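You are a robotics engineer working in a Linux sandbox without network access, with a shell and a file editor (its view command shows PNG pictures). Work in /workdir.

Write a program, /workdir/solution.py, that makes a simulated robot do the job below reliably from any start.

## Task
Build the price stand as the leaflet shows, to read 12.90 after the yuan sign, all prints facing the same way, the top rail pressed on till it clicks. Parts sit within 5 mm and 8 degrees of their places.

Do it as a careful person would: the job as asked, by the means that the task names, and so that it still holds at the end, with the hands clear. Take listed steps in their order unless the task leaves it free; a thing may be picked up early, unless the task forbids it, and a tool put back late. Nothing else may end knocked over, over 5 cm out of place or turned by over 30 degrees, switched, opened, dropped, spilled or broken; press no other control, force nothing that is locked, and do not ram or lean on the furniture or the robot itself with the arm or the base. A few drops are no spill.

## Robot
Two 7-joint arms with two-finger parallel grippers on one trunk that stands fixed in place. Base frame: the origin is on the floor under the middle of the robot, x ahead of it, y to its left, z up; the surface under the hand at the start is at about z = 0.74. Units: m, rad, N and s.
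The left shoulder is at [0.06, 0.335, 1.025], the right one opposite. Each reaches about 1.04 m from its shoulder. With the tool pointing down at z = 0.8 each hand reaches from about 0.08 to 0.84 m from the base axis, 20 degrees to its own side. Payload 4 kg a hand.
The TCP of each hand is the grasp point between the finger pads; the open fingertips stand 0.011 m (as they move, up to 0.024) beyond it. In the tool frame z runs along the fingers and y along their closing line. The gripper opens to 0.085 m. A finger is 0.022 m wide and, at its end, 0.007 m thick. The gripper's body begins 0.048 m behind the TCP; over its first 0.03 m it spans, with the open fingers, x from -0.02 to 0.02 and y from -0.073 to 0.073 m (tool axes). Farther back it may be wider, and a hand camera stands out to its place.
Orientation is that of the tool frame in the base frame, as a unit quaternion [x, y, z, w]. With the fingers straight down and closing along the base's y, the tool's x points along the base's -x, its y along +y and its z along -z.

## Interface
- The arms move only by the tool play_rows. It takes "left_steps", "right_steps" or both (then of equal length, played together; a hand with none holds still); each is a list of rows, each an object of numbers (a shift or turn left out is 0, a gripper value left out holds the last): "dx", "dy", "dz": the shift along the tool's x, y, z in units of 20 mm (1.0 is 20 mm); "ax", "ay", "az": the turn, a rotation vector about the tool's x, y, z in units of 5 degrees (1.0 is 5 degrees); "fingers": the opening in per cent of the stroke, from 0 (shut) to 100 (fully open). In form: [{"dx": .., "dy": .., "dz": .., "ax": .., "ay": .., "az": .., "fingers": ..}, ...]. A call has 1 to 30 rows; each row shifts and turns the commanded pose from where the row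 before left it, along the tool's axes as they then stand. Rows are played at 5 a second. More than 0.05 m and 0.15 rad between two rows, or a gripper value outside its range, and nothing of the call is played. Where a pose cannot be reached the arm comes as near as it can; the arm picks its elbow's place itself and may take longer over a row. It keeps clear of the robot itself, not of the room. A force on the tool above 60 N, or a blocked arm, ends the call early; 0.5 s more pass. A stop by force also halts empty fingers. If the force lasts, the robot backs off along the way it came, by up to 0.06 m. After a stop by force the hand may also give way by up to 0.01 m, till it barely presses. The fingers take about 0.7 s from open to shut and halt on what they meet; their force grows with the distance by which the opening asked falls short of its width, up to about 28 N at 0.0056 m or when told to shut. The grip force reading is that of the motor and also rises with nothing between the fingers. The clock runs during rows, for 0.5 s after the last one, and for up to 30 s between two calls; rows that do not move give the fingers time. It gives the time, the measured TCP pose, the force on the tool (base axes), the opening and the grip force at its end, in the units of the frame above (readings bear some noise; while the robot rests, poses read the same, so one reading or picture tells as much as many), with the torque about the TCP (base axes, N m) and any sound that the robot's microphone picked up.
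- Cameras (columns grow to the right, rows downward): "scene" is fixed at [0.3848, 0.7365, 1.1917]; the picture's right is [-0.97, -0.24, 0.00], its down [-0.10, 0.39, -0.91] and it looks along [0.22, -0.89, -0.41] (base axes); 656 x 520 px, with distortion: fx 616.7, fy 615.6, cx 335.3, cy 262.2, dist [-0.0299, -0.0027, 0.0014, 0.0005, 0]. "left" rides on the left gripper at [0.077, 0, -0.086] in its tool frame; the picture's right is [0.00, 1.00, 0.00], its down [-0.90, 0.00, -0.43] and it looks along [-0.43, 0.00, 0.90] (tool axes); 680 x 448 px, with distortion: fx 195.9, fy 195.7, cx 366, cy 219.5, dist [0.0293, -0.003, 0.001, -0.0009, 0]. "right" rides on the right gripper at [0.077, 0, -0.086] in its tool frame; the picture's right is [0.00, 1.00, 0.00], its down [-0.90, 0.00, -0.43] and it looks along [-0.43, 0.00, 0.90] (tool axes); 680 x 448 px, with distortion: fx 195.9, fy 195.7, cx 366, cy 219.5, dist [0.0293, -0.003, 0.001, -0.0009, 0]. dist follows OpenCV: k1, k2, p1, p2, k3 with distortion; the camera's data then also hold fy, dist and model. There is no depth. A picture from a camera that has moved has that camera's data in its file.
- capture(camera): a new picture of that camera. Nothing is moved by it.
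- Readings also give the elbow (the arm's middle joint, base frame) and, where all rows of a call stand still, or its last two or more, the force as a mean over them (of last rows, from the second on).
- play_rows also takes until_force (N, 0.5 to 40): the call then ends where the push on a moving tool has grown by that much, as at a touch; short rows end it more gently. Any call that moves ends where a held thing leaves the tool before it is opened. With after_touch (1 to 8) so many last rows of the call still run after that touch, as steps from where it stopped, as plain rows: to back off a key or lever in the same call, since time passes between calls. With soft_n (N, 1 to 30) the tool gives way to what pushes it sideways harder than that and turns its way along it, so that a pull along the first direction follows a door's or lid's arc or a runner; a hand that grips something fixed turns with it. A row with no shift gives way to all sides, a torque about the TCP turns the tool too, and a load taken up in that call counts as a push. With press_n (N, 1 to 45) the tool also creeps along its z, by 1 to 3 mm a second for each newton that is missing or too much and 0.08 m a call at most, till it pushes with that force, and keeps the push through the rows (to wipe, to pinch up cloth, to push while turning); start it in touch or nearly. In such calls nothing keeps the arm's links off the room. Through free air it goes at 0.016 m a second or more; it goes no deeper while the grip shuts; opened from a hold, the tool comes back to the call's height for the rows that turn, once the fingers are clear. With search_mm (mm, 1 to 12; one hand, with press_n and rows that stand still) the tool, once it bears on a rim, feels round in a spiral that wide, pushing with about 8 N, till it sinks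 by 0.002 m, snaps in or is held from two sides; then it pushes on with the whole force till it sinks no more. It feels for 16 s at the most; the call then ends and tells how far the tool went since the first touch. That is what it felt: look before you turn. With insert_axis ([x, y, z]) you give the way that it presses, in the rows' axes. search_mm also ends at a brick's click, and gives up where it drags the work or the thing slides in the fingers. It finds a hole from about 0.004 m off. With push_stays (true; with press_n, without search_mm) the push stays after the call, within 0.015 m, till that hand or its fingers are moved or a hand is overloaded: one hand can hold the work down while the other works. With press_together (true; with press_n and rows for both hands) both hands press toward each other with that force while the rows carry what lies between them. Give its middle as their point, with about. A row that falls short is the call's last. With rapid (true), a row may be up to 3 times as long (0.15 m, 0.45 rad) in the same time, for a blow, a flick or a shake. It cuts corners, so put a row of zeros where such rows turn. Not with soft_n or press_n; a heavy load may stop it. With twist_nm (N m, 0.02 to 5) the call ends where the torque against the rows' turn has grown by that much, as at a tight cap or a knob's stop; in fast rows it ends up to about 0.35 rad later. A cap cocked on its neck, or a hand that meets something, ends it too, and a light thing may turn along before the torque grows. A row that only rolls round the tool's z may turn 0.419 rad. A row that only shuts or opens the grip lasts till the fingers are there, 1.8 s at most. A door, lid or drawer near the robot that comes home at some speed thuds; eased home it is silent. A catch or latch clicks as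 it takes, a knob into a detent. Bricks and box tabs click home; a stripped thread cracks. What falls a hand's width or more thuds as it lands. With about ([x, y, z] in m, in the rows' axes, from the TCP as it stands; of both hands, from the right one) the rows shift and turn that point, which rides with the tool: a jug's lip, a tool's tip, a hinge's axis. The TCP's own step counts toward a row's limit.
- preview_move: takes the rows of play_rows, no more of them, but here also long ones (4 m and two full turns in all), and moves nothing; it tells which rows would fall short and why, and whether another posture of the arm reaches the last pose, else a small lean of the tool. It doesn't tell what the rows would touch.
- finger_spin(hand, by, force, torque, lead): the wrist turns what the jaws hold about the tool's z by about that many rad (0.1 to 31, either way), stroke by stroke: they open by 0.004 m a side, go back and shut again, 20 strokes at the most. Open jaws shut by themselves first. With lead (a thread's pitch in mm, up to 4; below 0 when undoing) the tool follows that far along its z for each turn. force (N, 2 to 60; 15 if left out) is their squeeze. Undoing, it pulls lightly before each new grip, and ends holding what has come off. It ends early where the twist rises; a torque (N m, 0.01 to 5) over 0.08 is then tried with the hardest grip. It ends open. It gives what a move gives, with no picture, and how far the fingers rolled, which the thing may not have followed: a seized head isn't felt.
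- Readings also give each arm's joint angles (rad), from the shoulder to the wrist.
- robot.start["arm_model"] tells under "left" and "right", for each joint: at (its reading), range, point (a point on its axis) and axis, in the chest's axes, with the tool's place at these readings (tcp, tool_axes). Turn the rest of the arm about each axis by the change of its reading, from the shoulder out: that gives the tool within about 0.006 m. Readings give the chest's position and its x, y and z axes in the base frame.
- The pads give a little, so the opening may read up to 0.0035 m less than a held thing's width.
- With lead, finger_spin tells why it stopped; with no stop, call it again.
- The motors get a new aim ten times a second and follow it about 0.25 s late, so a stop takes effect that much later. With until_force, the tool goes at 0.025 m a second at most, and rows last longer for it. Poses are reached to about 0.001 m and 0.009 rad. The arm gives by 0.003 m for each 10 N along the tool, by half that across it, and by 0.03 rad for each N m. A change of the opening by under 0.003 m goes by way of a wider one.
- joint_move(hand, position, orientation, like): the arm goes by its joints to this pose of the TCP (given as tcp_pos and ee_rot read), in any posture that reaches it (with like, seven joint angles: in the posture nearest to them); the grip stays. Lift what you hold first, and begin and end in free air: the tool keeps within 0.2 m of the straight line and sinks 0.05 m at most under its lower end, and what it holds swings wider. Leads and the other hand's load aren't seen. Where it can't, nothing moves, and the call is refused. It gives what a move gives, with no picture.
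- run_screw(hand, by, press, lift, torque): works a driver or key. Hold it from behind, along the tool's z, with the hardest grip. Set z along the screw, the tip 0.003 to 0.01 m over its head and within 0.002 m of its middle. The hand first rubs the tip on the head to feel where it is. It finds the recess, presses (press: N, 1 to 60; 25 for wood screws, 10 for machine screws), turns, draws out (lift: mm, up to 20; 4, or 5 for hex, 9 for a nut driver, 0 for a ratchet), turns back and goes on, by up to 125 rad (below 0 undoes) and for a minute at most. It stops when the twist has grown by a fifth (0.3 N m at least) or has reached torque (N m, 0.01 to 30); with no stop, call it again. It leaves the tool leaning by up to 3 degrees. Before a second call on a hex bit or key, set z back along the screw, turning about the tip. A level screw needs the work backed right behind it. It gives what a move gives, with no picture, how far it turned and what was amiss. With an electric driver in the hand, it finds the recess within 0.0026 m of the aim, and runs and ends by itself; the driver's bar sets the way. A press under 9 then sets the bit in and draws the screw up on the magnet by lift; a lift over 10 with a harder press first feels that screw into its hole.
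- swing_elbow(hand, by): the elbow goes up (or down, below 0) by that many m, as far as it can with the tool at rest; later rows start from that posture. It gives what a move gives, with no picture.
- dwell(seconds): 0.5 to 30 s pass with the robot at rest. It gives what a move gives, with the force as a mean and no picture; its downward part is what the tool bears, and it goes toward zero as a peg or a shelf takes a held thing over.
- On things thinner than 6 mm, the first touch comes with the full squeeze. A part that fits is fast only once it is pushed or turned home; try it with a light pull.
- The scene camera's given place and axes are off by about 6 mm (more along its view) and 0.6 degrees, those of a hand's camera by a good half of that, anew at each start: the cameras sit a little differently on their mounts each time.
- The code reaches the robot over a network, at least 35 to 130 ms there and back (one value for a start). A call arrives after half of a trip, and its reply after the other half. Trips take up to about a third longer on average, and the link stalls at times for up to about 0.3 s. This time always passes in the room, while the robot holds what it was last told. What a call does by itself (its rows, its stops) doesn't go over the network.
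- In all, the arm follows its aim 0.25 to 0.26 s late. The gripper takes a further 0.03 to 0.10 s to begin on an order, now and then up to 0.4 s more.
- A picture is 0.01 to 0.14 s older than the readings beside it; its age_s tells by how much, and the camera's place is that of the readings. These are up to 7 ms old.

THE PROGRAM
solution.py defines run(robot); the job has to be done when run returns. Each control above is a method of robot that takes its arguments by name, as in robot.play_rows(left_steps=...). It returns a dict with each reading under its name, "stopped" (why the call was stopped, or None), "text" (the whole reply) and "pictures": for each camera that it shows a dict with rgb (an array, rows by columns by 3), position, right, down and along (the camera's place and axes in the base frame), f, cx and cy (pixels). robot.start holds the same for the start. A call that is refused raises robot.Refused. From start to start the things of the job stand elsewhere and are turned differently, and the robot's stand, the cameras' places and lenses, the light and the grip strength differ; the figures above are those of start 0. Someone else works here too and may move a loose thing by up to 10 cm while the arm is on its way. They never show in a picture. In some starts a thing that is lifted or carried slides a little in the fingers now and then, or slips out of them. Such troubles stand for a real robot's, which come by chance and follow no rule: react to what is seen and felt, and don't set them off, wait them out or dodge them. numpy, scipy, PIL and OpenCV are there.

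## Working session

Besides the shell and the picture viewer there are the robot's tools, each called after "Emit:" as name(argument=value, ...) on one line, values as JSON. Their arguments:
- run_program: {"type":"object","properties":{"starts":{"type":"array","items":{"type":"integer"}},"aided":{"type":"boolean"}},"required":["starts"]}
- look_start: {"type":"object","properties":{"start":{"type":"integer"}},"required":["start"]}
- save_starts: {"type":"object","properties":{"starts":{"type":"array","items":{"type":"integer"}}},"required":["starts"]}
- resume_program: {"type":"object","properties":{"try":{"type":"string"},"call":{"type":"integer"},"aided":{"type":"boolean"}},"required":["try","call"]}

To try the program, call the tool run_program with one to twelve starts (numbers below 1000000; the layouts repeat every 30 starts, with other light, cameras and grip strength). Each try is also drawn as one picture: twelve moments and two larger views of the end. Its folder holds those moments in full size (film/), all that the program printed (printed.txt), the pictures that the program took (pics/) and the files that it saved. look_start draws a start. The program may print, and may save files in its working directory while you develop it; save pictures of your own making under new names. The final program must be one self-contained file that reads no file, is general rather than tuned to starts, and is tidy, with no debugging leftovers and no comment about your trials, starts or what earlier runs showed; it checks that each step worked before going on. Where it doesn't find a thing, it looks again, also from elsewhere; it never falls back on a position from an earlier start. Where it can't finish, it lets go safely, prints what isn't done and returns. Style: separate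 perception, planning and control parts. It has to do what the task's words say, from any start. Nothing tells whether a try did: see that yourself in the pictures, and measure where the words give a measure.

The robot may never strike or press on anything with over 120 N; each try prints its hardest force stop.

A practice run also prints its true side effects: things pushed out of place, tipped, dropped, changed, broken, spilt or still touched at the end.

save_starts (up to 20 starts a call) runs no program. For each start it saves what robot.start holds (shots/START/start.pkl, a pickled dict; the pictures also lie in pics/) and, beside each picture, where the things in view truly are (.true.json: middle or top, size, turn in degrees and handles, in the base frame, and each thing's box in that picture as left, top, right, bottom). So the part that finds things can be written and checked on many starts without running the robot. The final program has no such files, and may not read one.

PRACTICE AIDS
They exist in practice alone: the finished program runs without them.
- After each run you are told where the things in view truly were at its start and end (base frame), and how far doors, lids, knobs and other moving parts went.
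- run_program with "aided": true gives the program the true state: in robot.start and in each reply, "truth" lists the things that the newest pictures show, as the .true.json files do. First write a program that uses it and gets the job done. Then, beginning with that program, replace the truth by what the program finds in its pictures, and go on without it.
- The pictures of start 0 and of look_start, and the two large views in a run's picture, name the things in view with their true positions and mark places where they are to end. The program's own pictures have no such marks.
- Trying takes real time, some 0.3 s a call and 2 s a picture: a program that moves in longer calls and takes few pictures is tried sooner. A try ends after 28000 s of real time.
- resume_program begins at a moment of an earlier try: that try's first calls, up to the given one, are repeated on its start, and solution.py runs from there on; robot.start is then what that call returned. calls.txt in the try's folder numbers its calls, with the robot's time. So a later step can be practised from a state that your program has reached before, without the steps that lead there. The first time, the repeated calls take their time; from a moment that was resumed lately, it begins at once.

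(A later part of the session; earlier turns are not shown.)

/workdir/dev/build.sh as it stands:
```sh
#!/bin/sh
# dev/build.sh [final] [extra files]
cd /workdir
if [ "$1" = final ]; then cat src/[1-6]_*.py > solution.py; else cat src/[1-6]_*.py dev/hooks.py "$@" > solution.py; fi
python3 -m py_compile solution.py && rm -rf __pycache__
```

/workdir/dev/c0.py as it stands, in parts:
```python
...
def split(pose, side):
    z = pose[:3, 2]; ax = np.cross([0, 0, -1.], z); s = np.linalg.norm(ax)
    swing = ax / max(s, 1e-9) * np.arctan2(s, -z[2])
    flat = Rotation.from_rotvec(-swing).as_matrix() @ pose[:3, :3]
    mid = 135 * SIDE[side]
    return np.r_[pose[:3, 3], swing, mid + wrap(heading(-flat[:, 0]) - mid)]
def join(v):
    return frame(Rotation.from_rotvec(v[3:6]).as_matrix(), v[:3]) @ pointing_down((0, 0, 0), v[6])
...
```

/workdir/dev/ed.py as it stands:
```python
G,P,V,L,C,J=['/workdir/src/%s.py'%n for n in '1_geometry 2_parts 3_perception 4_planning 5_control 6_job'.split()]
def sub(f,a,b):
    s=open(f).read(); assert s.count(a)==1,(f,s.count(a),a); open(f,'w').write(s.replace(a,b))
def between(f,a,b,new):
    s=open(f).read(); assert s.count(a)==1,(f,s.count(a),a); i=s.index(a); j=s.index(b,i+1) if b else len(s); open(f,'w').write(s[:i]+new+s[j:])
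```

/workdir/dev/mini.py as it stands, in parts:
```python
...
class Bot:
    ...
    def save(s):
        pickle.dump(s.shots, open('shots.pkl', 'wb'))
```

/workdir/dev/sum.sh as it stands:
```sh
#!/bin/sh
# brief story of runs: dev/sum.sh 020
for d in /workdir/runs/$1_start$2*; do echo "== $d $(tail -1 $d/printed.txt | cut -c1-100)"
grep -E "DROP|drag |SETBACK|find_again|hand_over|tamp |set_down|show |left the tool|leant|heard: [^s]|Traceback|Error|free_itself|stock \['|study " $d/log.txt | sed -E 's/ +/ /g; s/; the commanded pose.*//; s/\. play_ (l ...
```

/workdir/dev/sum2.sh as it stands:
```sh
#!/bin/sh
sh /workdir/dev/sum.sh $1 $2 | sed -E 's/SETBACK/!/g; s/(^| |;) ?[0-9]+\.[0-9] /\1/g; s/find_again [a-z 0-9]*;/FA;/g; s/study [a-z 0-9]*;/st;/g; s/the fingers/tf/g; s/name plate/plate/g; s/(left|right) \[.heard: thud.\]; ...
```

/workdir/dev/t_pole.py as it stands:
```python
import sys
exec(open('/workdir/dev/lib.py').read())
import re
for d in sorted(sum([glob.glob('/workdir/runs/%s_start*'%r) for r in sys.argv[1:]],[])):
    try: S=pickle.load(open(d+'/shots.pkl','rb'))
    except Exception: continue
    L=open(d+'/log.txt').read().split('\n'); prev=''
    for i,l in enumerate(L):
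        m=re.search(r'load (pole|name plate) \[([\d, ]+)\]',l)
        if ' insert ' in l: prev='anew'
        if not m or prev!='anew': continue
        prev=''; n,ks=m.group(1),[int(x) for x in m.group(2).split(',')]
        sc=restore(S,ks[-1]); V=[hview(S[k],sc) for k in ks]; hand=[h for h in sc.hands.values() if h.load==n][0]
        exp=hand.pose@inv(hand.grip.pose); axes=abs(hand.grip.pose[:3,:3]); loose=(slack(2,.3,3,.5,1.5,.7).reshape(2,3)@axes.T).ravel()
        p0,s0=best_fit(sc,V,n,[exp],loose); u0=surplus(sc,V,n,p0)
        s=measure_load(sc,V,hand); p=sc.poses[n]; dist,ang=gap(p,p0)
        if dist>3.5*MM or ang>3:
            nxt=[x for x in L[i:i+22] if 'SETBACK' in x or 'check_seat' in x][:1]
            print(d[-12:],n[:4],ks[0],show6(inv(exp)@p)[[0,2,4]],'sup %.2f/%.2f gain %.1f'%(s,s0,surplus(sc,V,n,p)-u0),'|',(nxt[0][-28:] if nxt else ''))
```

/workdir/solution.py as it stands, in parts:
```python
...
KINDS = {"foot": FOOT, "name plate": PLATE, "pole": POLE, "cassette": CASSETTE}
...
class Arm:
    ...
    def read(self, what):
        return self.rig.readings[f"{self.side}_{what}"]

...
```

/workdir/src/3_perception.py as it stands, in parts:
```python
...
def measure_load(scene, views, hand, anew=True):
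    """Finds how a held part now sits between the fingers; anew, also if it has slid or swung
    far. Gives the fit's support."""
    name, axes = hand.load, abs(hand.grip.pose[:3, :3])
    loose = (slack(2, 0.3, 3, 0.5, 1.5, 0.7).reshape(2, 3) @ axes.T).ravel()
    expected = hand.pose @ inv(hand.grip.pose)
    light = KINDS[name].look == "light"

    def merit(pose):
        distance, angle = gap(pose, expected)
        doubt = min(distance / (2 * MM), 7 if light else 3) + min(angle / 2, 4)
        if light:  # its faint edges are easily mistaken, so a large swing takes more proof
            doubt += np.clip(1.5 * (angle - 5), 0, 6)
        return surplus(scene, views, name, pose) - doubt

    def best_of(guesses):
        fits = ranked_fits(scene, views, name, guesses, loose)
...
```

```bash
cd /workdir && python3 - <<'E'
exec(open('/workdir/dev/ed.py').read())
sub(V,'''    light = KINDS[name].look == "light"

    def merit''','''    plain = KINDS[name].look == "light" and not KINDS[name].prints

    def merit''')
sub(V,'''7 if light else 3) + min(angle / 2, 4)
        if light:  # its faint edges are easily mistaken, so a large swing takes more proof
''','''7 if plain else 3) + min(angle / 2, 4)
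        if plain:  # faint edges alone are easily mistaken, so a large swing takes more proof
''')
E
python3 - <<'E'
exec(open('/workdir/dev/lib.py').read())
print([n for n,k in KINDS.items() if k.look=='light' and not k.prints])
E
sh dev/build.sh final; diff solution.py /tmp/solution_038.py; sh dev/build.sh; timeout 400 python3 dev/t_pole.py 039 040 035 032 031 030 2>&1 | tail -20
```

```text
['pole']
1311d1310
<     plain = KINDS[name].look == "light" and not KINDS[name].prints
1315,1318c1314
<         doubt = min(distance / (2 * MM), 7 if plain else 3) + min(angle / 2, 4)
<         if plain:  # faint edges alone are easily mistaken, so a large swing takes more proof
<             doubt += np.clip(1.5 * (angle - 5), 0, 6)
<         return surplus(scene, views, name, pose) - doubt
---
>         return surplus(scene, views, name, pose) - min(distance / (2 * MM), 3) - min(angle / 2, 4)
030_start428 pole 117 [ -0.4 -16.8   0.3] sup 0.87/0.67 gain 22.5 |  0.1 -0.0|0.3 0.1 0.2) home 
031_start450 pole 24 [-2.4  4.6  2.8] sup 0.71/0.65 gain 3.7 | ETBACK the pole didn't go in
031_start450 pole 32 [  0.2 -23.5  -4.3] sup 0.69/0.51 gain 10.7 | 0.5 -0.4|-1.2 0.8 0.1) home 
031_start452 pole 23 [  0.6 -25.5  -3.1] sup 0.72/0.61 gain 11.9 | .4 -0.6|-0.2 -0.3 0.5) home 
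032_start421 name 15 [  2.3 -14.2   1.9] sup 0.86/0.58 gain 46.9 | .9 -0.5|-0.3 0.7 -0.3) home 
032_start421 pole 24 [ -6.  -19.2   3.1] sup 0.80/0.63 gain 18.8 | 0.1 0.4|0.2 -0.2 -0.1) home 
032_start436 name 15 [ -4.  -17.4   2.2] sup 0.90/0.47 gain 77.3 | -0.5 0.6|6.4 0.4 -0.0) home 
032_start447 name 15 [  1.8 -11.4   0. ] sup 0.90/0.54 gain 54.8 |  -0.9 0.1|0.3 0.6 0.2) home 
032_start447 pole 22 [-1.4  5.5  0.7] sup 0.41/0.40 gain 1.7 |  the left hand met something
032_start447 pole 24 [-0. -0.  0.] sup 0.35/0.16 gain -4.3 | CK the pole left the fingers
035_start486 pole 112 [  0.2 -20.2   1.1] sup 0.53/0.31 gain 27.1 | e has shifted in the fingers
```

Emit:
run_program(starts=[514])

```text
start 514: the program ran to its end; ended at 535 s after 348 calls; force stops 0; side effects: none; picture: runs/041_start514/film.png
truly, at the start (base frame, m): price stand foot middle [0.623, 0.017, 0.766], turned -86.0 degrees; square pole middle [0.555, 0.17, 0.788], turned -90.0 degrees; figure cassette middle [0.74, 0.26, 0.796], turned -90.0 degrees; yuan sign tile middle [0.55, -0.26, 0.777], turned -90.0 degrees; figure one tile middle [0.7, -0.14, 0.777], turned -90.0 degrees; figure two tile middle [0.625, -0.2, 0.777], turned -90.0 degrees; figure nine tile middle [0.55, -0.14, 0.777], turned -90.0 degrees; figure nought tile middle [0.625, -0.14, 0.777], turned -90.0 degrees; sale star middle [0.701, -0.245, 0.784], turned -90.0 degrees; name plate middle [0.555, 0.29, 0.764], turned -90.0 degrees; top rail middle [0.446, 0.034, 0.752], turned -104.0 degrees; figure five tile middle [0.55, -0.2, 0.777], turned -90.0 degrees; cup price ticket middle [0.645, 0.46, 0.767], turned -180.0 degrees; figure seven tile middle [0.625, -0.26, 0.777], turned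 -90.0 degrees; shelf divider middle [0.665, 0.505, 0.791], turned 0.0 degrees; shelf divider middle [0.665, 0.55, 0.791], turned 0.0 degrees
truly, at the end (base frame, m): price stand foot middle [0.438, 0.019, 0.766], turned -86.0 degrees; square pole middle [0.45, 0.02, 0.8], turned -86.0 degrees; figure cassette middle [0.45, 0.02, 0.864], turned -86.0 degrees; yuan sign tile middle [0.445, 0.1, 0.882], turned -86.0 degrees; figure one tile middle [0.447, 0.06, 0.882], turned -86.0 degrees; figure two tile middle [0.451, 0.02, 0.882], turned -86.0 degrees; figure nine tile middle [0.453, -0.019, 0.882], turned -86.0 degrees; figure nought tile middle [0.456, -0.06, 0.882], turned -86.0 degrees; sale star middle [0.453, 0.02, 0.956], turned -86.0 degrees; name plate middle [0.396, 0.017, 0.776], turned -86.0 degrees; top rail middle [0.45, 0.02, 0.918], turned -86.0 degrees; figure five tile middle [0.55, -0.2, 0.777], turned -90.0 degrees; figure seven tile middle [0.625, -0.26, 0.777], turned -90.0 degrees; cup price ticket middle [0.645, 0.46, 0.767], turned -180.0 degrees; shelf divider middle [0.665, 0.505, 0.791], turned 0.0 degrees; shelf divider middle [0.665, 0.55, 0.791], turned 0.0 degrees
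The price stand is built.
```

```bash
cd /workdir && sh dev/sum2.sh 041 "" 900 | cut -c1-400; sh dev/build.sh final; cp solution.py /tmp/solution_042.py; rm -rf /tmp/src_042; cp -r src /tmp/src_042; md5sum solution.py; awk 'length>100' solution.py | wc -l; grep -n "open(\|pickle\|truth\|print(" solution.py
```

```text
== 041_start514 The price stand is built.
set_down left ;st;
28ef02dcb8f5060edb85675df041b9b0  solution.py
0
2620:        print("The price stand is built.")
2623:        print(f"Stopped ({setback}). Not done: {', '.join(left) or 'the last check'}.")
```

Emit:
run_program(starts=[515,516,517,518,519,520,521,522,523,524,525,526])

```text
start 515: the program ran to its end; ended at 489 s after 319 calls; force stops 0; side effects: none; picture: runs/042_start515/film.png
truly, at the start (base frame, m): price stand foot middle [0.576, -0.038, 0.766], turned 97.0 degrees; square pole middle [0.555, 0.12, 0.788], turned -90.0 degrees; figure cassette middle [0.74, 0.21, 0.796], turned -90.0 degrees; yuan sign tile middle [0.55, -0.31, 0.777], turned -90.0 degrees; figure one tile middle [0.7, -0.19, 0.777], turned -90.0 degrees; figure two tile middle [0.625, -0.25, 0.777], turned -90.0 degrees; figure nine tile middle [0.55, -0.19, 0.777], turned -90.0 degrees; figure nought tile middle [0.625, -0.19, 0.777], turned -90.0 degrees; sale star middle [0.701, -0.295, 0.784], turned -90.0 degrees; name plate middle [0.555, 0.24, 0.764], turned -90.0 degrees; top rail middle [0.637, 0.209, 0.758], turned -94.0 degrees; figure five tile middle [0.55, -0.25, 0.777], turned -90.0 degrees; figure seven tile middle [0.625, -0.31, 0.777], turned -90.0 degrees; cup price ticket middle [0.645, 0.41, 0.767], turned -180.0 degrees; shelf divider middle [0.665, 0.455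, 0.791], turned 0.0 degrees; shelf divider middle [0.665, 0.5, 0.791], turned 0.0 degrees
truly, at the end (base frame, m): price stand foot middle [0.463, -0.031, 0.766], turned 97.0 degrees; square pole middle [0.451, -0.033, 0.8], turned -83.0 degrees; figure cassette middle [0.451, -0.033, 0.864], turned 96.0 degrees; yuan sign tile middle [0.461, -0.112, 0.882], turned 97.0 degrees; figure one tile middle [0.456, -0.072, 0.882], turned 96.0 degrees; figure two tile middle [0.452, -0.033, 0.882], turned 97.0 degrees; figure nine tile middle [0.447, 0.008, 0.882], turned 97.0 degrees; figure nought tile middle [0.443, 0.047, 0.882], turned 97.0 degrees; sale star middle [0.451, -0.033, 0.956], turned 96.0 degrees; name plate middle [0.506, -0.026, 0.776], turned 97.0 degrees; top rail middle [0.451, -0.033, 0.918], turned -84.0 degrees; figure five tile middle [0.55, -0.25, 0.777], turned -90.0 degrees; figure seven tile middle [0.625, -0.31, 0.777], turned -90.0 degrees; cup price ticket middle [0.645, 0.41, 0.767], turned -180.0 degrees; shelf divider middle [0.665, 0.455, 0.791], turned 0.0 degrees; shelf divider middle [0.665, 0.5, 0.791], turned 0.0 degrees
The price stand is built.

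start 516: the program ran to its end; ended at 541 s after 336 calls; force stops 0; side effects: none; picture: runs/042_start516/film.png
truly, at the start (base frame, m): price stand foot middle [0.499, -0.036, 0.766], turned 75.0 degrees; square pole middle [0.605, 0.12, 0.788], turned -90.0 degrees; figure cassette middle [0.79, 0.21, 0.796], turned -90.0 degrees; yuan sign tile middle [0.6, -0.31, 0.777], turned -90.0 degrees; figure one tile middle [0.75, -0.19, 0.777], turned -90.0 degrees; figure two tile middle [0.675, -0.25, 0.777], turned -90.0 degrees; figure nine tile middle [0.6, -0.19, 0.777], turned -90.0 degrees; figure nought tile middle [0.675, -0.19, 0.777], turned -90.0 degrees; sale star middle [0.751, -0.295, 0.784], turned -90.0 degrees; name plate middle [0.605, 0.24, 0.764], turned -90.0 degrees; top rail middle [0.507, 0.303, 0.752], turned -83.0 degrees; figure five tile middle [0.6, -0.25, 0.777], turned -90.0 degrees; figure seven tile middle [0.675, -0.31, 0.777], turned -90.0 degrees; cup price ticket middle [0.695, 0.41, 0.767], turned -180.0 degrees; shelf divider middle [0.715, 0.455, 0.791], turned 0.0 degrees; shelf divider middle [0.715, 0.5, 0.791], turned 0.0 degrees
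truly, at the end (base frame, m): price stand foot middle [0.499, -0.036, 0.766], turned 75.0 degrees; square pole middle [0.488, -0.033, 0.8], turned -105.0 degrees; figure cassette middle [0.488, -0.033, 0.864], turned 75.0 degrees; yuan sign tile middle [0.468, -0.11, 0.882], turned 75.0 degrees; figure one tile middle [0.478, -0.072, 0.882], turned 75.0 degrees; figure two tile middle [0.488, -0.034, 0.882], turned 75.0 degrees; figure nine tile middle [0.498, 0.005, 0.882], turned 75.0 degrees; figure nought tile middle [0.509, 0.044, 0.882], turned 75.0 degrees; sale star middle [0.487, -0.033, 0.956], turned 75.0 degrees; name plate middle [0.542, -0.048, 0.776], turned 75.0 degrees; top rail middle [0.488, -0.033, 0.918], turned 75.0 degrees; figure five tile middle [0.6, -0.25, 0.777], turned -90.0 degrees; figure seven tile middle [0.675, -0.31, 0.777], turned -90.0 degrees; green paper cup middle [0.605, 0.577, 0.765], turned -105.0 degrees; cup price ticket middle [0.695, 0.41, 0.767], turned -180.0 degrees; shelf divider middle [0.715, 0.455, 0.791], turned 0.0 degrees
The price stand is built.

start 517: the program ran to its end; ended at 520 s after 339 calls; force stops 0; side effects: none; picture: runs/042_start517/film.png
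truly, at the start (base frame, m): price stand foot middle [0.621, -0.014, 0.766], turned 155.0 degrees; square pole middle [0.605, 0.17, 0.788], turned -90.0 degrees; figure cassette middle [0.79, 0.26, 0.796], turned -90.0 degrees; yuan sign tile middle [0.6, -0.26, 0.777], turned -90.0 degrees; figure one tile middle [0.75, -0.14, 0.777], turned -90.0 degrees; figure two tile middle [0.675, -0.2, 0.777], turned -90.0 degrees; figure nine tile middle [0.6, -0.14, 0.777], turned -90.0 degrees; figure nought tile middle [0.675, -0.14, 0.777], turned -90.0 degrees; sale star middle [0.751, -0.245, 0.784], turned -90.0 degrees; name plate middle [0.605, 0.29, 0.764], turned -90.0 degrees; top rail middle [0.664, 0.29, 0.758], turned -86.0 degrees; figure five tile middle [0.6, -0.2, 0.777], turned -90.0 degrees; cup price ticket middle [0.695, 0.46, 0.767], turned -180.0 degrees; figure seven tile middle [0.675, -0.26, 0.777], turned -90.0 degrees; shelf divider middle [0.715, 0.505, 0.791], turned 0.0 degrees; shelf divider middle [0.715, 0.55, 0.791], turned 0.0 degrees
truly, at the end (base frame, m): price stand foot middle [0.488, 0.03, 0.766], turned 154.0 degrees; square pole middle [0.483, 0.02, 0.8], turned -117.0 degrees; figure cassette middle [0.483, 0.02, 0.864], turned 153.0 degrees; yuan sign tile middle [0.555, -0.017, 0.882], turned 153.0 degrees; figure one tile middle [0.518, 0.002, 0.882], turned 154.0 degrees; figure two tile middle [0.483, 0.02, 0.882], turned 153.0 degrees; figure nine tile middle [0.448, 0.038, 0.882], turned 153.0 degrees; figure nought tile middle [0.412, 0.056, 0.882], turned 153.0 degrees; sale star middle [0.482, 0.018, 0.956], turned 153.0 degrees; name plate middle [0.507, 0.069, 0.776], turned 154.0 degrees; top rail middle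 [0.483, 0.02, 0.918], turned 153.0 degrees; figure five tile middle [0.6, -0.2, 0.777], turned -90.0 degrees; figure seven tile middle [0.675, -0.26, 0.777], turned -90.0 degrees; cup price ticket middle [0.695, 0.46, 0.767], turned -180.0 degrees; green paper cup middle [0.605, 0.627, 0.765], turned -105.0 degrees; shelf divider middle [0.715, 0.505, 0.791], turned 0.0 degrees
The price stand is built.

start 518: the program ran to its end; ended at 755 s after 455 calls; force stops 0; side effects: none; picture: runs/042_start518/film.png
truly, at the start (base frame, m): price stand foot middle [0.525, 0.021, 0.766], turned -74.0 degrees; square pole middle [0.605, 0.17, 0.788], turned -90.0 degrees; figure cassette middle [0.79, 0.26, 0.796], turned -90.0 degrees; yuan sign tile middle [0.6, -0.26, 0.777], turned -90.0 degrees; figure one tile middle [0.75, -0.14, 0.777], turned -90.0 degrees; figure two tile middle [0.675, -0.2, 0.777], turned -90.0 degrees; figure nine tile middle [0.6, -0.14, 0.777], turned -90.0 degrees; figure nought tile middle [0.675, -0.14, 0.777], turned -90.0 degrees; sale star middle [0.751, -0.245, 0.784], turned -90.0 degrees; name plate middle [0.605, 0.29, 0.764], turned -90.0 degrees; top rail middle [0.503, 0.34, 0.752], turned 82.0 degrees; figure five tile middle [0.6, -0.2, 0.777], turned -90.0 degrees; figure seven tile middle [0.675, -0.26, 0.777], turned -90.0 degrees
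truly, at the end (base frame, m): price stand foot middle [0.469, 0.018, 0.766], turned -73.0 degrees; square pole middle [0.48, 0.021, 0.8], turned -74.0 degrees; figure cassette middle [0.48, 0.022, 0.864], turned -74.0 degrees; yuan sign tile middle [0.457, 0.098, 0.882], turned -74.0 degrees; figure one tile middle [0.469, 0.06, 0.882], turned -74.0 degrees; figure two tile middle [0.48, 0.022, 0.882], turned -74.0 degrees; figure nine tile middle [0.491, -0.016, 0.882], turned -73.0 degrees; figure nought tile middle [0.502, -0.055, 0.882], turned -74.0 degrees; sale star middle [0.48, 0.022, 0.956], turned -74.0 degrees; name plate middle [0.428, 0.006, 0.776], turned -73.0 degrees; top rail middle [0.48, 0.022, 0.918], turned 106.0 degrees; figure five tile middle [0.6, -0.2, 0.777], turned -90.0 degrees; figure seven tile middle [0.675, -0.26, 0.777], turned -90.0 degrees; cup price ticket middle [0.695, 0.46, 0.767], turned -180.0 degrees; green paper cup middle [0.605, 0.627, 0.765], turned -105.0 degrees; shelf divider middle [0.715, 0.505, 0.791], turned 0.0 degrees
The price stand is built.

start 519: the program ran to its end; ended at 471 s after 317 calls; force stops 0; side effects: none; picture: runs/042_start519/film.png
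truly, at the start (base frame, m): price stand foot middle [0.421, 0.019, 0.766], turned 144.0 degrees; square pole middle [0.555, 0.17, 0.788], turned -90.0 degrees; figure cassette middle [0.74, 0.26, 0.796], turned -90.0 degrees; yuan sign tile middle [0.55, -0.26, 0.777], turned -90.0 degrees; figure one tile middle [0.7, -0.14, 0.777], turned -90.0 degrees; figure two tile middle [0.625, -0.2, 0.777], turned -90.0 degrees; figure nine tile middle [0.55, -0.14, 0.777], turned -90.0 degrees; figure nought tile middle [0.625, -0.14, 0.777], turned -90.0 degrees; sale star middle [0.701, -0.245, 0.784], turned -90.0 degrees; name plate middle [0.555, 0.29, 0.764], turned -90.0 degrees; top rail middle [0.649, 0.084, 0.756], turned 91.0 degrees; figure five tile middle [0.55, -0.2, 0.777], turned -90.0 degrees; figure seven tile middle [0.625, -0.26, 0.777], turned -90.0 degrees; cup price ticket middle [0.645, 0.46, 0.767], turned -180.0 degrees; shelf divider middle [0.665, 0.505, 0.791], turned 0.0 degrees
truly, at the end (base frame, m): price stand foot middle [0.421, 0.019, 0.766], turned 144.0 degrees; square pole middle [0.414, 0.01, 0.8], turned -127.0 degrees; figure cassette middle [0.414, 0.01, 0.864], turned 143.0 degrees; yuan sign tile middle [0.478, -0.039, 0.882], turned 143.0 degrees; figure one tile middle [0.446, -0.014, 0.882], turned 143.0 degrees; figure two tile middle [0.414, 0.01, 0.882], turned 143.0 degrees; figure nine tile middle [0.382, 0.034, 0.882], turned 143.0 degrees; figure nought tile middle [0.35, 0.058, 0.882], turned 143.0 degrees; sale star middle [0.414, 0.009, 0.956], turned 142.0 degrees; name plate middle [0.446, 0.053, 0.776], turned 144.0 degrees; top rail middle [0.414, 0.01, 0.918], turned 143.0 degrees; figure five tile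 middle [0.55, -0.2, 0.777], turned -90.0 degrees; figure seven tile middle [0.625, -0.26, 0.777], turned -90.0 degrees; cup price ticket middle [0.645, 0.46, 0.767], turned -180.0 degrees; shelf divider middle [0.665, 0.505, 0.791], turned 0.0 degrees; shelf divider middle [0.665, 0.55, 0.791], turned 0.0 degrees
The price stand is built.

start 520: the program ran to its end; ended at 511 s after 342 calls; force stops 0; side effects: none; picture: runs/042_start520/film.png
truly, at the start (base frame, m): price stand foot middle [0.543, -0.027, 0.766], turned -176.0 degrees; square pole middle [0.555, 0.17, 0.788], turned -90.0 degrees; figure cassette middle [0.74, 0.26, 0.796], turned -90.0 degrees; yuan sign tile middle [0.55, -0.26, 0.777], turned -90.0 degrees; figure one tile middle [0.7, -0.14, 0.777], turned -90.0 degrees; figure two tile middle [0.625, -0.2, 0.777], turned -90.0 degrees; figure nine tile middle [0.55, -0.14, 0.777], turned -90.0 degrees; figure nought tile middle [0.625, -0.14, 0.777], turned -90.0 degrees; sale star middle [0.701, -0.245, 0.784], turned -90.0 degrees; name plate middle [0.555, 0.29, 0.764], turned -90.0 degrees; top rail middle [0.729, 0.038, 0.752], turned -54.0 degrees; figure seven tile middle [0.625, -0.26, 0.777], turned -90.0 degrees; figure five tile middle [0.55, -0.2, 0.777], turned -90.0 degrees; cup price ticket middle [0.645, 0.46, 0.767], turned -180.0 degrees; shelf divider middle [0.665, 0.505, 0.791], turned 0.0 degrees
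truly, at the end (base frame, m): price stand foot middle [0.454, 0.025, 0.766], turned -177.0 degrees; square pole middle [0.455, 0.014, 0.8], turned -87.0 degrees; figure cassette middle [0.455, 0.013, 0.864], turned -177.0 degrees; yuan sign tile middle [0.535, 0.018, 0.882], turned -177.0 degrees; figure one tile middle [0.495, 0.016, 0.882], turned -176.0 degrees; figure two tile middle [0.455, 0.013, 0.882], turned -177.0 degrees; figure nine tile middle [0.415, 0.011, 0.882], turned -177.0 degrees; figure nought tile middle [0.375, 0.009, 0.882], turned -177.0 degrees; sale star middle [0.455, 0.011, 0.956], turned -177.0 degrees; name plate middle [0.451, 0.068, 0.776], turned -177.0 degrees; top rail middle [0.455, 0.013, 0.918], turned -177.0 degrees; figure five tile middle [0.55, -0.2, 0.777], turned -90.0 degrees; figure seven tile middle [0.625, -0.26, 0.777], turned -90.0 degrees; cup price ticket middle [0.645, 0.46, 0.767], turned -180.0 degrees; shelf divider middle [0.665, 0.505, 0.791], turned 0.0 degrees; green paper cup middle [0.555, 0.627, 0.765], turned -105.0 degrees
The price stand is built.

start 521: the program ran to its end; ended at 550 s after 371 calls; force stops 0; side effects: none; picture: runs/042_start521/film.png
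truly, at the start (base frame, m): price stand foot middle [0.625, -0.051, 0.766], turned 75.0 degrees; square pole middle [0.605, 0.12, 0.788], turned -90.0 degrees; figure cassette middle [0.79, 0.21, 0.796], turned -90.0 degrees; yuan sign tile middle [0.6, -0.31, 0.777], turned -90.0 degrees; figure one tile middle [0.75, -0.19, 0.777], turned -90.0 degrees; figure two tile middle [0.675, -0.25, 0.777], turned -90.0 degrees; figure nine tile middle [0.6, -0.19, 0.777], turned -90.0 degrees; figure nought tile middle [0.675, -0.19, 0.777], turned -90.0 degrees; sale star middle [0.751, -0.295, 0.784], turned -90.0 degrees; name plate middle [0.605, 0.24, 0.764], turned -90.0 degrees; top rail middle [0.697, 0.263, 0.758], turned 70.0 degrees; figure five tile middle [0.6, -0.25, 0.777], turned -90.0 degrees; figure seven tile middle [0.675, -0.31, 0.777], turned -90.0 degrees
truly, at the end (base frame, m): price stand foot middle [0.491, -0.026, 0.766], turned 76.0 degrees; square pole middle [0.479, -0.023, 0.8], turned -104.0 degrees; figure cassette middle [0.479, -0.024, 0.864], turned 76.0 degrees; yuan sign tile middle [0.46, -0.101, 0.882], turned 76.0 degrees; figure one tile middle [0.47, -0.062, 0.882], turned 76.0 degrees; figure two tile middle [0.48, -0.023, 0.882], turned 76.0 degrees; figure nine tile middle [0.489, 0.015, 0.882], turned 76.0 degrees; figure nought tile middle [0.499, 0.054, 0.882], turned 76.0 degrees; sale star middle [0.477, -0.023, 0.956], turned 76.0 degrees; name plate middle [0.532, -0.037, 0.776], turned 76.0 degrees; top rail middle [0.479, -0.024, 0.918], turned 76.0 degrees; figure five tile middle [0.6, -0.25, 0.777], turned -90.0 degrees; figure seven tile middle [0.675, -0.31, 0.777], turned -90.0 degrees; cup price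 ticket middle [0.695, 0.41, 0.767], turned -180.0 degrees; shelf divider middle [0.715, 0.455, 0.791], turned 0.0 degrees; shelf divider middle [0.715, 0.5, 0.791], turned 0.0 degrees
The price stand is built.

start 522: the program ran to its end; ended at 549 s after 366 calls; force stops 0; side effects: none; picture: runs/042_start522/film.png
truly, at the start (base frame, m): price stand foot middle [0.43, -0.141, 0.766], turned 123.0 degrees; square pole middle [0.555, 0.07, 0.788], turned -90.0 degrees; figure cassette middle [0.74, 0.16, 0.796], turned -90.0 degrees; yuan sign tile middle [0.55, -0.36, 0.777], turned -90.0 degrees; figure one tile middle [0.7, -0.24, 0.777], turned -90.0 degrees; figure two tile middle [0.625, -0.3, 0.777], turned -90.0 degrees; figure nine tile middle [0.55, -0.24, 0.777], turned -90.0 degrees; figure nought tile middle [0.625, -0.24, 0.777], turned -90.0 degrees; sale star middle [0.701, -0.345, 0.784], turned -90.0 degrees; name plate middle [0.555, 0.19, 0.764], turned -90.0 degrees; top rail middle [0.868, 0.252, 0.752], turned -79.0 degrees; figure five tile middle [0.55, -0.3, 0.777], turned -90.0 degrees; figure seven tile middle [0.625, -0.36, 0.777], turned -90.0 degrees; cup price ticket middle [0.645, 0.36, 0.767], turned -180.0 degrees; shelf divider middle [0.665, 0.405, 0.791], turned 0.0 degrees
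truly, at the end (base frame, m): price stand foot middle [0.451, -0.085, 0.766], turned 122.0 degrees; square pole middle [0.441, -0.091, 0.8], turned 32.0 degrees; figure cassette middle [0.441, -0.091, 0.864], turned 122.0 degrees; yuan sign tile middle [0.483, -0.159, 0.882], turned 122.0 degrees; figure one tile middle [0.462, -0.125, 0.882], turned 122.0 degrees; figure two tile middle [0.441, -0.091, 0.882], turned 122.0 degrees; figure nine tile middle [0.42, -0.057, 0.882], turned 122.0 degrees; figure nought tile middle [0.399, -0.023, 0.882], turned 122.0 degrees; sale star middle [0.44, -0.092, 0.956], turned 121.0 degrees; name plate middle [0.489, -0.061, 0.776], turned 122.0 degrees; top rail middle [0.441, -0.091, 0.918], turned 122.0 degrees; figure five tile middle [0.55, -0.3, 0.777], turned -90.0 degrees; green paper cup middle [0.555, 0.527, 0.765], turned -105.0 degrees; figure seven tile middle [0.625, -0.36, 0.777], turned -90.0 degrees; cup price ticket middle [0.645, 0.36, 0.767], turned -180.0 degrees; shelf divider middle [0.665, 0.405, 0.791], turned 0.0 degrees
The price stand is built.

start 523: the program ran to its end; ended at 459 s after 316 calls; force stops 0; side effects: none; picture: runs/042_start523/film.png
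truly, at the start (base frame, m): price stand foot middle [0.524, 0.03, 0.766], turned -102.0 degrees; square pole middle [0.555, 0.17, 0.788], turned -90.0 degrees; figure cassette middle [0.74, 0.26, 0.796], turned -90.0 degrees; yuan sign tile middle [0.55, -0.26, 0.777], turned -90.0 degrees; figure one tile middle [0.7, -0.14, 0.777], turned -90.0 degrees; figure two tile middle [0.625, -0.2, 0.777], turned -90.0 degrees; figure nine tile middle [0.55, -0.14, 0.777], turned -90.0 degrees; figure nought tile middle [0.625, -0.14, 0.777], turned -90.0 degrees; sale star middle [0.701, -0.245, 0.784], turned -90.0 degrees; name plate middle [0.555, 0.29, 0.764], turned -90.0 degrees; top rail middle [0.652, 0.04, 0.755], turned -77.0 degrees; figure five tile middle [0.55, -0.2, 0.777], turned -90.0 degrees; figure seven tile middle [0.625, -0.26, 0.777], turned -90.0 degrees; cup price ticket middle [0.645, 0.46, 0.767], turned -180.0 degrees; shelf divider middle [0.665, 0.505, 0.791], turned 0.0 degrees
truly, at the end (base frame, m): price stand foot middle [0.441, 0.021, 0.766], turned -102.0 degrees; square pole middle [0.452, 0.018, 0.8], turned -102.0 degrees; figure cassette middle [0.452, 0.018, 0.864], turned -102.0 degrees; yuan sign tile middle [0.47, 0.097, 0.882], turned -102.0 degrees; figure one tile middle [0.461, 0.058, 0.882], turned -102.0 degrees; figure two tile middle [0.452, 0.019, 0.882], turned -102.0 degrees; figure nine tile middle [0.444, -0.02, 0.882], turned -102.0 degrees; figure nought tile middle [0.435, -0.06, 0.882], turned -102.0 degrees; sale star middle [0.453, 0.018, 0.956], turned -102.0 degrees; name plate middle [0.397, 0.031, 0.776], turned -102.0 degrees; top rail middle [0.452, 0.018, 0.918], turned -102.0 degrees; figure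 five tile middle [0.55, -0.2, 0.777], turned -90.0 degrees; figure seven tile middle [0.625, -0.26, 0.777], turned -90.0 degrees; cup price ticket middle [0.645, 0.46, 0.767], turned -180.0 degrees; shelf divider middle [0.665, 0.505, 0.791], turned 0.0 degrees
The price stand is built.

start 524: the program ran to its end; ended at 858 s after 534 calls; force stops 0; side effects: none; picture: runs/042_start524/film.png
truly, at the start (base frame, m): price stand foot middle [0.549, -0.03, 0.766], turned -138.0 degrees; square pole middle [0.605, 0.12, 0.788], turned -90.0 degrees; figure cassette middle [0.79, 0.21, 0.796], turned -90.0 degrees; yuan sign tile middle [0.6, -0.31, 0.777], turned -90.0 degrees; figure one tile middle [0.75, -0.19, 0.777], turned -90.0 degrees; figure two tile middle [0.675, -0.25, 0.777], turned -90.0 degrees; figure nine tile middle [0.6, -0.19, 0.777], turned -90.0 degrees; figure nought tile middle [0.675, -0.19, 0.777], turned -90.0 degrees; sale star middle [0.751, -0.295, 0.784], turned -90.0 degrees; name plate middle [0.605, 0.24, 0.764], turned -90.0 degrees; top rail middle [0.717, -0.032, 0.752], turned -71.0 degrees; figure five tile middle [0.6, -0.25, 0.777], turned -90.0 degrees; figure seven tile middle [0.675, -0.31, 0.777], turned -90.0 degrees
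truly, at the end (base frame, m): price stand foot middle [0.474, -0.022, 0.766], turned -139.0 degrees; square pole middle [0.482, -0.031, 0.8], turned -139.0 degrees; figure cassette middle [0.482, -0.031, 0.864], turned -139.0 degrees; yuan sign tile middle [0.542, 0.022, 0.882], turned -139.0 degrees; figure one tile middle [0.512, -0.005, 0.882], turned -139.0 degrees; figure two tile middle [0.482, -0.031, 0.882], turned -139.0 degrees; figure nine tile middle [0.452, -0.057, 0.882], turned -139.0 degrees; figure nought tile middle [0.422, -0.084, 0.882], turned -139.0 degrees; sale star middle [0.481, -0.03, 0.956], turned -139.0 degrees; name plate middle [0.446, 0.01, 0.776], turned -139.0 degrees; top rail middle [0.482, -0.031, 0.918], turned -139.0 degrees; figure five tile middle [0.6, -0.25, 0.777], turned -90.0 degrees; figure seven tile middle [0.675, -0.31, 0.777], turned -90.0 degrees; cup price ticket middle [0.695, 0.41, 0.767], turned -180.0 degrees; shelf divider middle [0.715, 0.455, 0.791], turned 0.0 degrees
The price stand is built.

start 525: the program ran to its end; ended at 518 s after 356 calls; force stops 0; side effects: none; picture: runs/042_start525/film.png
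truly, at the start (base frame, m): price stand foot middle [0.581, -0.031, 0.766], turned -23.0 degrees; square pole middle [0.605, 0.12, 0.788], turned -90.0 degrees; figure cassette middle [0.79, 0.21, 0.796], turned -90.0 degrees; yuan sign tile middle [0.6, -0.31, 0.777], turned -90.0 degrees; figure one tile middle [0.75, -0.19, 0.777], turned -90.0 degrees; figure two tile middle [0.675, -0.25, 0.777], turned -90.0 degrees; figure nine tile middle [0.6, -0.19, 0.777], turned -90.0 degrees; figure nought tile middle [0.675, -0.19, 0.777], turned -90.0 degrees; sale star middle [0.751, -0.295, 0.784], turned -90.0 degrees; name plate middle [0.605, 0.24, 0.764], turned -90.0 degrees; top rail middle [0.711, 0.273, 0.758], turned -108.0 degrees; figure five tile middle [0.6, -0.25, 0.777], turned -90.0 degrees; figure seven tile middle [0.675, -0.31, 0.777], turned -90.0 degrees; cup price ticket middle [0.695, 0.41, 0.767], turned -180.0 degrees; shelf divider middle [0.715, 0.455, 0.791], turned 0.0 degrees; shelf divider middle [0.715, 0.5, 0.791], turned 0.0 degrees
truly, at the end (base frame, m): price stand foot middle [0.472, -0.037, 0.766], turned -22.0 degrees; square pole middle [0.476, -0.026, 0.8], turned -112.0 degrees; figure cassette middle [0.477, -0.026, 0.864], turned -22.0 degrees; yuan sign tile middle [0.402, 0.004, 0.882], turned -21.0 degrees; figure one tile middle [0.439, -0.011, 0.882], turned -21.0 degrees; figure two tile middle [0.476, -0.026, 0.882], turned -21.0 degrees; figure nine tile middle [0.513, -0.041, 0.882], turned -22.0 degrees; figure nought tile middle [0.551, -0.057, 0.882], turned -22.0 degrees; sale star middle [0.476, -0.027, 0.956], turned -23.0 degrees; name plate middle [0.456, -0.077, 0.776], turned -22.0 degrees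; top rail middle [0.477, -0.026, 0.918], turned 158.0 degrees; figure five tile middle [0.6, -0.25, 0.777], turned -90.0 degrees; figure seven tile middle [0.675, -0.31, 0.777], turned -90.0 degrees; green paper cup middle [0.605, 0.577, 0.765], turned -105.0 degrees; shelf divider middle [0.715, 0.455, 0.791], turned 0.0 degrees; shelf divider middle [0.715, 0.5, 0.791], turned 0.0 degrees
The price stand is built.

start 526: the program ran to its end; ended at 524 s after 363 calls; force stops 0; side effects: none; picture: runs/042_start526/film.png
truly, at the start (base frame, m): price stand foot middle [0.588, 0.022, 0.766], turned -4.0 degrees; square pole middle [0.555, 0.17, 0.788], turned -90.0 degrees; figure cassette middle [0.74, 0.26, 0.796], turned -90.0 degrees; yuan sign tile middle [0.55, -0.26, 0.777], turned -90.0 degrees; figure one tile middle [0.7, -0.14, 0.777], turned -90.0 degrees; figure two tile middle [0.625, -0.2, 0.777], turned -90.0 degrees; figure nine tile middle [0.55, -0.14, 0.777], turned -90.0 degrees; figure nought tile middle [0.625, -0.14, 0.777], turned -90.0 degrees; sale star middle [0.701, -0.245, 0.784], turned -90.0 degrees; name plate middle [0.555, 0.29, 0.764], turned -90.0 degrees; top rail middle [0.645, 0.26, 0.758], turned -90.0 degrees; figure five tile middle [0.55, -0.2, 0.777], turned -90.0 degrees; figure seven tile middle [0.625, -0.26, 0.777], turned -90.0 degrees; cup price ticket middle [0.645, 0.46, 0.767], turned -180.0 degrees; shelf divider middle [0.665, 0.505, 0.791], turned 0.0 degrees
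truly, at the end (base frame, m): price stand foot middle [0.454, 0.01, 0.766], turned -4.0 degrees; square pole middle [0.454, 0.022, 0.8], turned -94.0 degrees; figure cassette middle [0.454, 0.022, 0.864], turned -4.0 degrees; yuan sign tile middle [0.375, 0.026, 0.882], turned -4.0 degrees; figure nought tile middle [0.535, 0.016, 0.882], turned -3.0 degrees; sale star middle [0.454, 0.022, 0.956], turned -4.0 degrees; name plate middle [0.45, -0.033, 0.776], turned -4.0 degrees; top rail middle [0.454, 0.022, 0.918], turned 176.0 degrees; figure five tile middle [0.55, -0.2, 0.777], turned -90.0 degrees; figure seven tile middle [0.625, -0.26, 0.777], turned -90.0 degrees; cup price ticket middle [0.645, 0.46, 0.767], turned -180.0 degrees; shelf divider middle [0.665, 0.505, 0.791], turned 0.0 degrees; green paper cup middle [0.555, 0.627, 0.765], turned -105.0 degrees; shelf divider middle [0.665, 0.55, 0.791], turned 0.0 degrees
The price stand is built.
```

```bash
cd /workdir && for d in runs/042_start*; do echo "$d dwell=$(grep -c dwell $d/calls.txt) $(grep -n dwell $d/calls.txt | cut -c1-40 | tr '\n' ';')"; done; head -5 runs/042_start518/calls.txt | cut -c1-200; ls runs/042_start526/pics | grep png | tail -4
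python3 - <<'E'
from PIL import Image, ImageDraw
import glob
rows=[]
W=Image.new('RGB',(4*480,3*330))
for i,d in enumerate(sorted(glob.glob('/workdir/runs/042_start*'))):
    f=sorted(glob.glob(d+'/pics/*.png'))[-3:]
    print(d[-3:],[x.split('/')[-1] for x in f])
fs=sorted(glob.glob('/workdir/runs/042_start526/pics/*.png'))[-3:]
W=Image.new('RGB',(3*680,520))
for i,f in enumerate(fs): W.paste(Image.open(f),(680*i,0))
W.save('/workdir/v/a.png')
E
```

```text
runs/042_start515 dwell=0 
runs/042_start516 dwell=0 
runs/042_start517 dwell=0 
runs/042_start518 dwell=3 100:100 181.8 s dwell;127:127 230.5 s dwell;354:354 577.2 s dwell;
runs/042_start519 dwell=0 
runs/042_start520 dwell=0 
runs/042_start521 dwell=0 
runs/042_start522 dwell=0 
runs/042_start523 dwell=0 
runs/042_start524 dwell=5 215:215 361.8 s dwell;244:244 407.1 s dwell;271:271 449.5 s dwell;300:300 495.4 s dwell;350:350 581.0 s dwell;
runs/042_start525 dwell=0 
runs/042_start526 dwell=0 
1 3.1 s joint_move
2 6.2 s joint_move
3 10.1 s play_rows
4 10.2 s capture
5 11.8 s play_rows
393_left.png
397_left.png
399_left.png
402_left.png
515 ['349_right.png', '351_right.png', '354_right.png']
516 ['362_right.png', '365_right.png', '370_right.png']
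517 ['370_right.png', '374_right.png', '376_right.png']
518 ['494_left.png', '496_left.png', '498_left.png']
519 ['347_right.png', '349_right.png', '352_right.png']
520 ['371_right.png', '373_right.png', '375_right.png']
521 ['402_right.png', '405_right.png', '408_right.png']
522 ['398_right.png', '401_right.png', '403_right.png']
523 ['346_right.png', '348_right.png', '350_right.png']
524 ['571_right.png', '573_right.png', '576_right.png']
525 ['387_right.png', '389_right.png', '394_right.png']
526 ['397_left.png', '399_left.png', '402_left.png']
```

View /workdir/v/a.png

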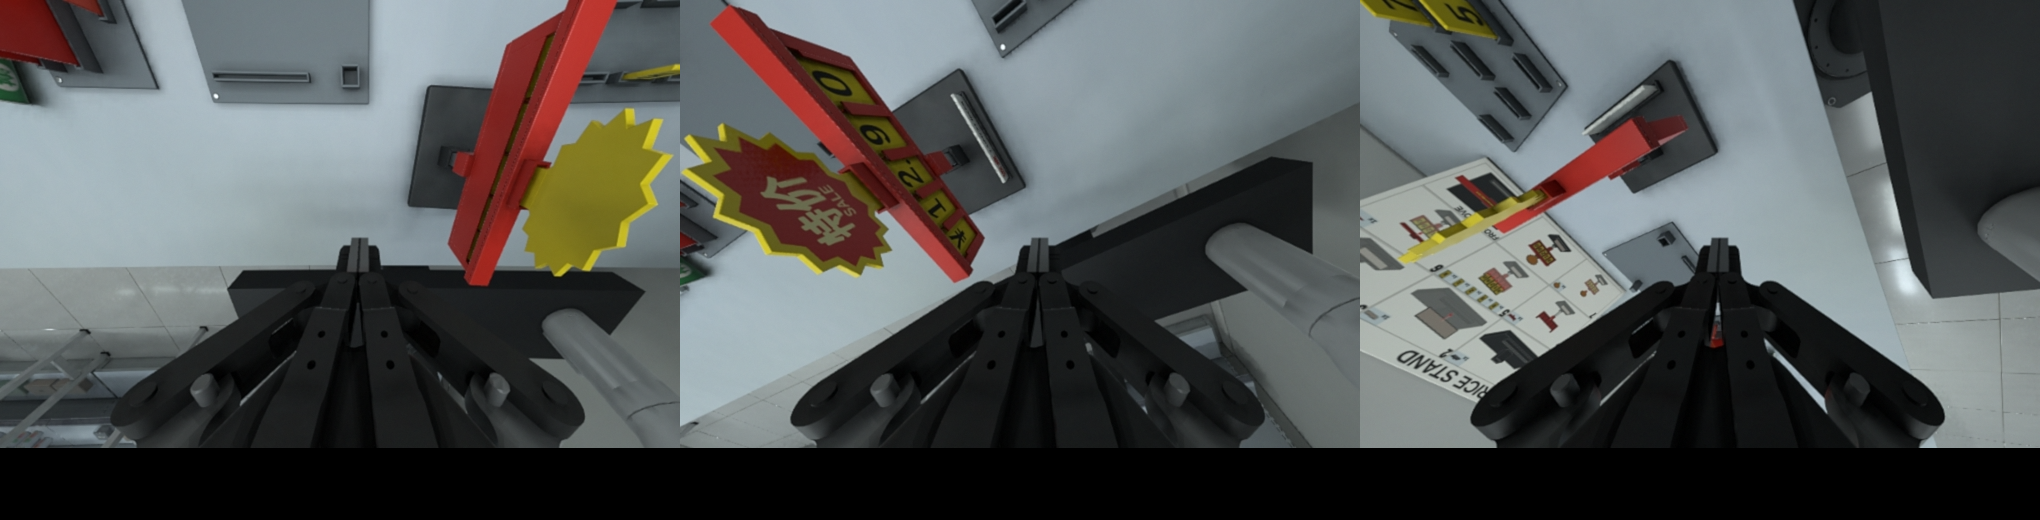

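```bash
cd /workdir && cat > dev/setbacks.py <<'E'
import sys,glob
from PIL import Image, ImageDraw
d=sys.argv[1]; before,after=int(sys.argv[2]),int(sys.argv[3])
L=[l.split() for l in open(d+'/calls.txt')]
pics=[f for f in sorted(glob.glob(d+'/pics/*.png')) if '/000_' not in f]
caps=[i for i,l in enumerate(L) if l[3]=='capture']
print(len(pics),len(caps))
dw=[i for i,l in enumerate(L) if l[3]=='dwell']
w,h=408,269
W=Image.new('RGB',(w*(before+after),h*len(dw)))
for r,i in enumerate(dw):
    k=sum(c<i for c in caps)
    for j,q in enumerate(range(k-before,k+after)):
        im=Image.open(pics[q]).resize((w,h)); ImageDraw.Draw(im).text((4,4),'%s t=%s %s'%(pics[q].split('/')[-1],L[caps[q]][1],'before' if q<k else 'after'),fill='cyan')
        W.paste(im,(w*j,h*r))
    print(r,[' '.join(l[1:2]+l[3:]) for l in L[i-7:i+1]])
W.save(sys.argv[4])
E
python3 dev/setbacks.py runs/042_start518 2 3 v/a.png; python3 dev/setbacks.py runs/042_start524 2 3 v/b.png
```

```text
134 134
0 ['169.0 capture', '170.1 play_rows', '172.2 play_rows', '173.9 play_rows', '175.6 play_rows', '177.3 play_rows', '180.1 play_rows', '181.8 dwell']
1 ['221.1 play_rows', '222.2 play_rows', '223.2 play_rows', '224.2 play_rows', '226.1 play_rows', '227.3 play_rows', '228.8 play_rows', '230.5 dwell']
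2 ['565.5 play_rows', '566.7 play_rows', '568.5 play_rows', '569.8 play_rows', '571.2 play_rows', '572.2 play_rows', '575.6 play_rows', '577.2 dwell']
142 142
0 ['350.8 play_rows', '351.8 play_rows', '353.9 play_rows', '355.1 play_rows', '356.6 play_rows', '357.6 play_rows', '360.2 play_rows', '361.8 dwell']
1 ['395.7 play_rows', '397.4 play_rows', '399.6 play_rows', '400.5 play_rows', '402.4 play_rows', '404.2 play_rows', '405.5 play_rows', '407.1 dwell']
2 ['438.6 play_rows', '440.3 play_rows', '441.9 play_rows', '442.8 play_rows', '444.8 play_rows', '446.7 play_rows', '447.9 play_rows', '449.5 dwell']
3 ['485.6 play_rows', '487.4 play_rows', '488.7 play_rows', '489.6 play_rows', '491.0 play_rows', '492.4 play_rows', '493.8 play_rows', '495.4 dwell']
4 ['569.6 play_rows', '571.4 play_rows', '573.4 play_rows', '574.2 play_rows', '576.2 play_rows', '578.1 play_rows', '579.3 play_rows', '581.0 dwell']
```

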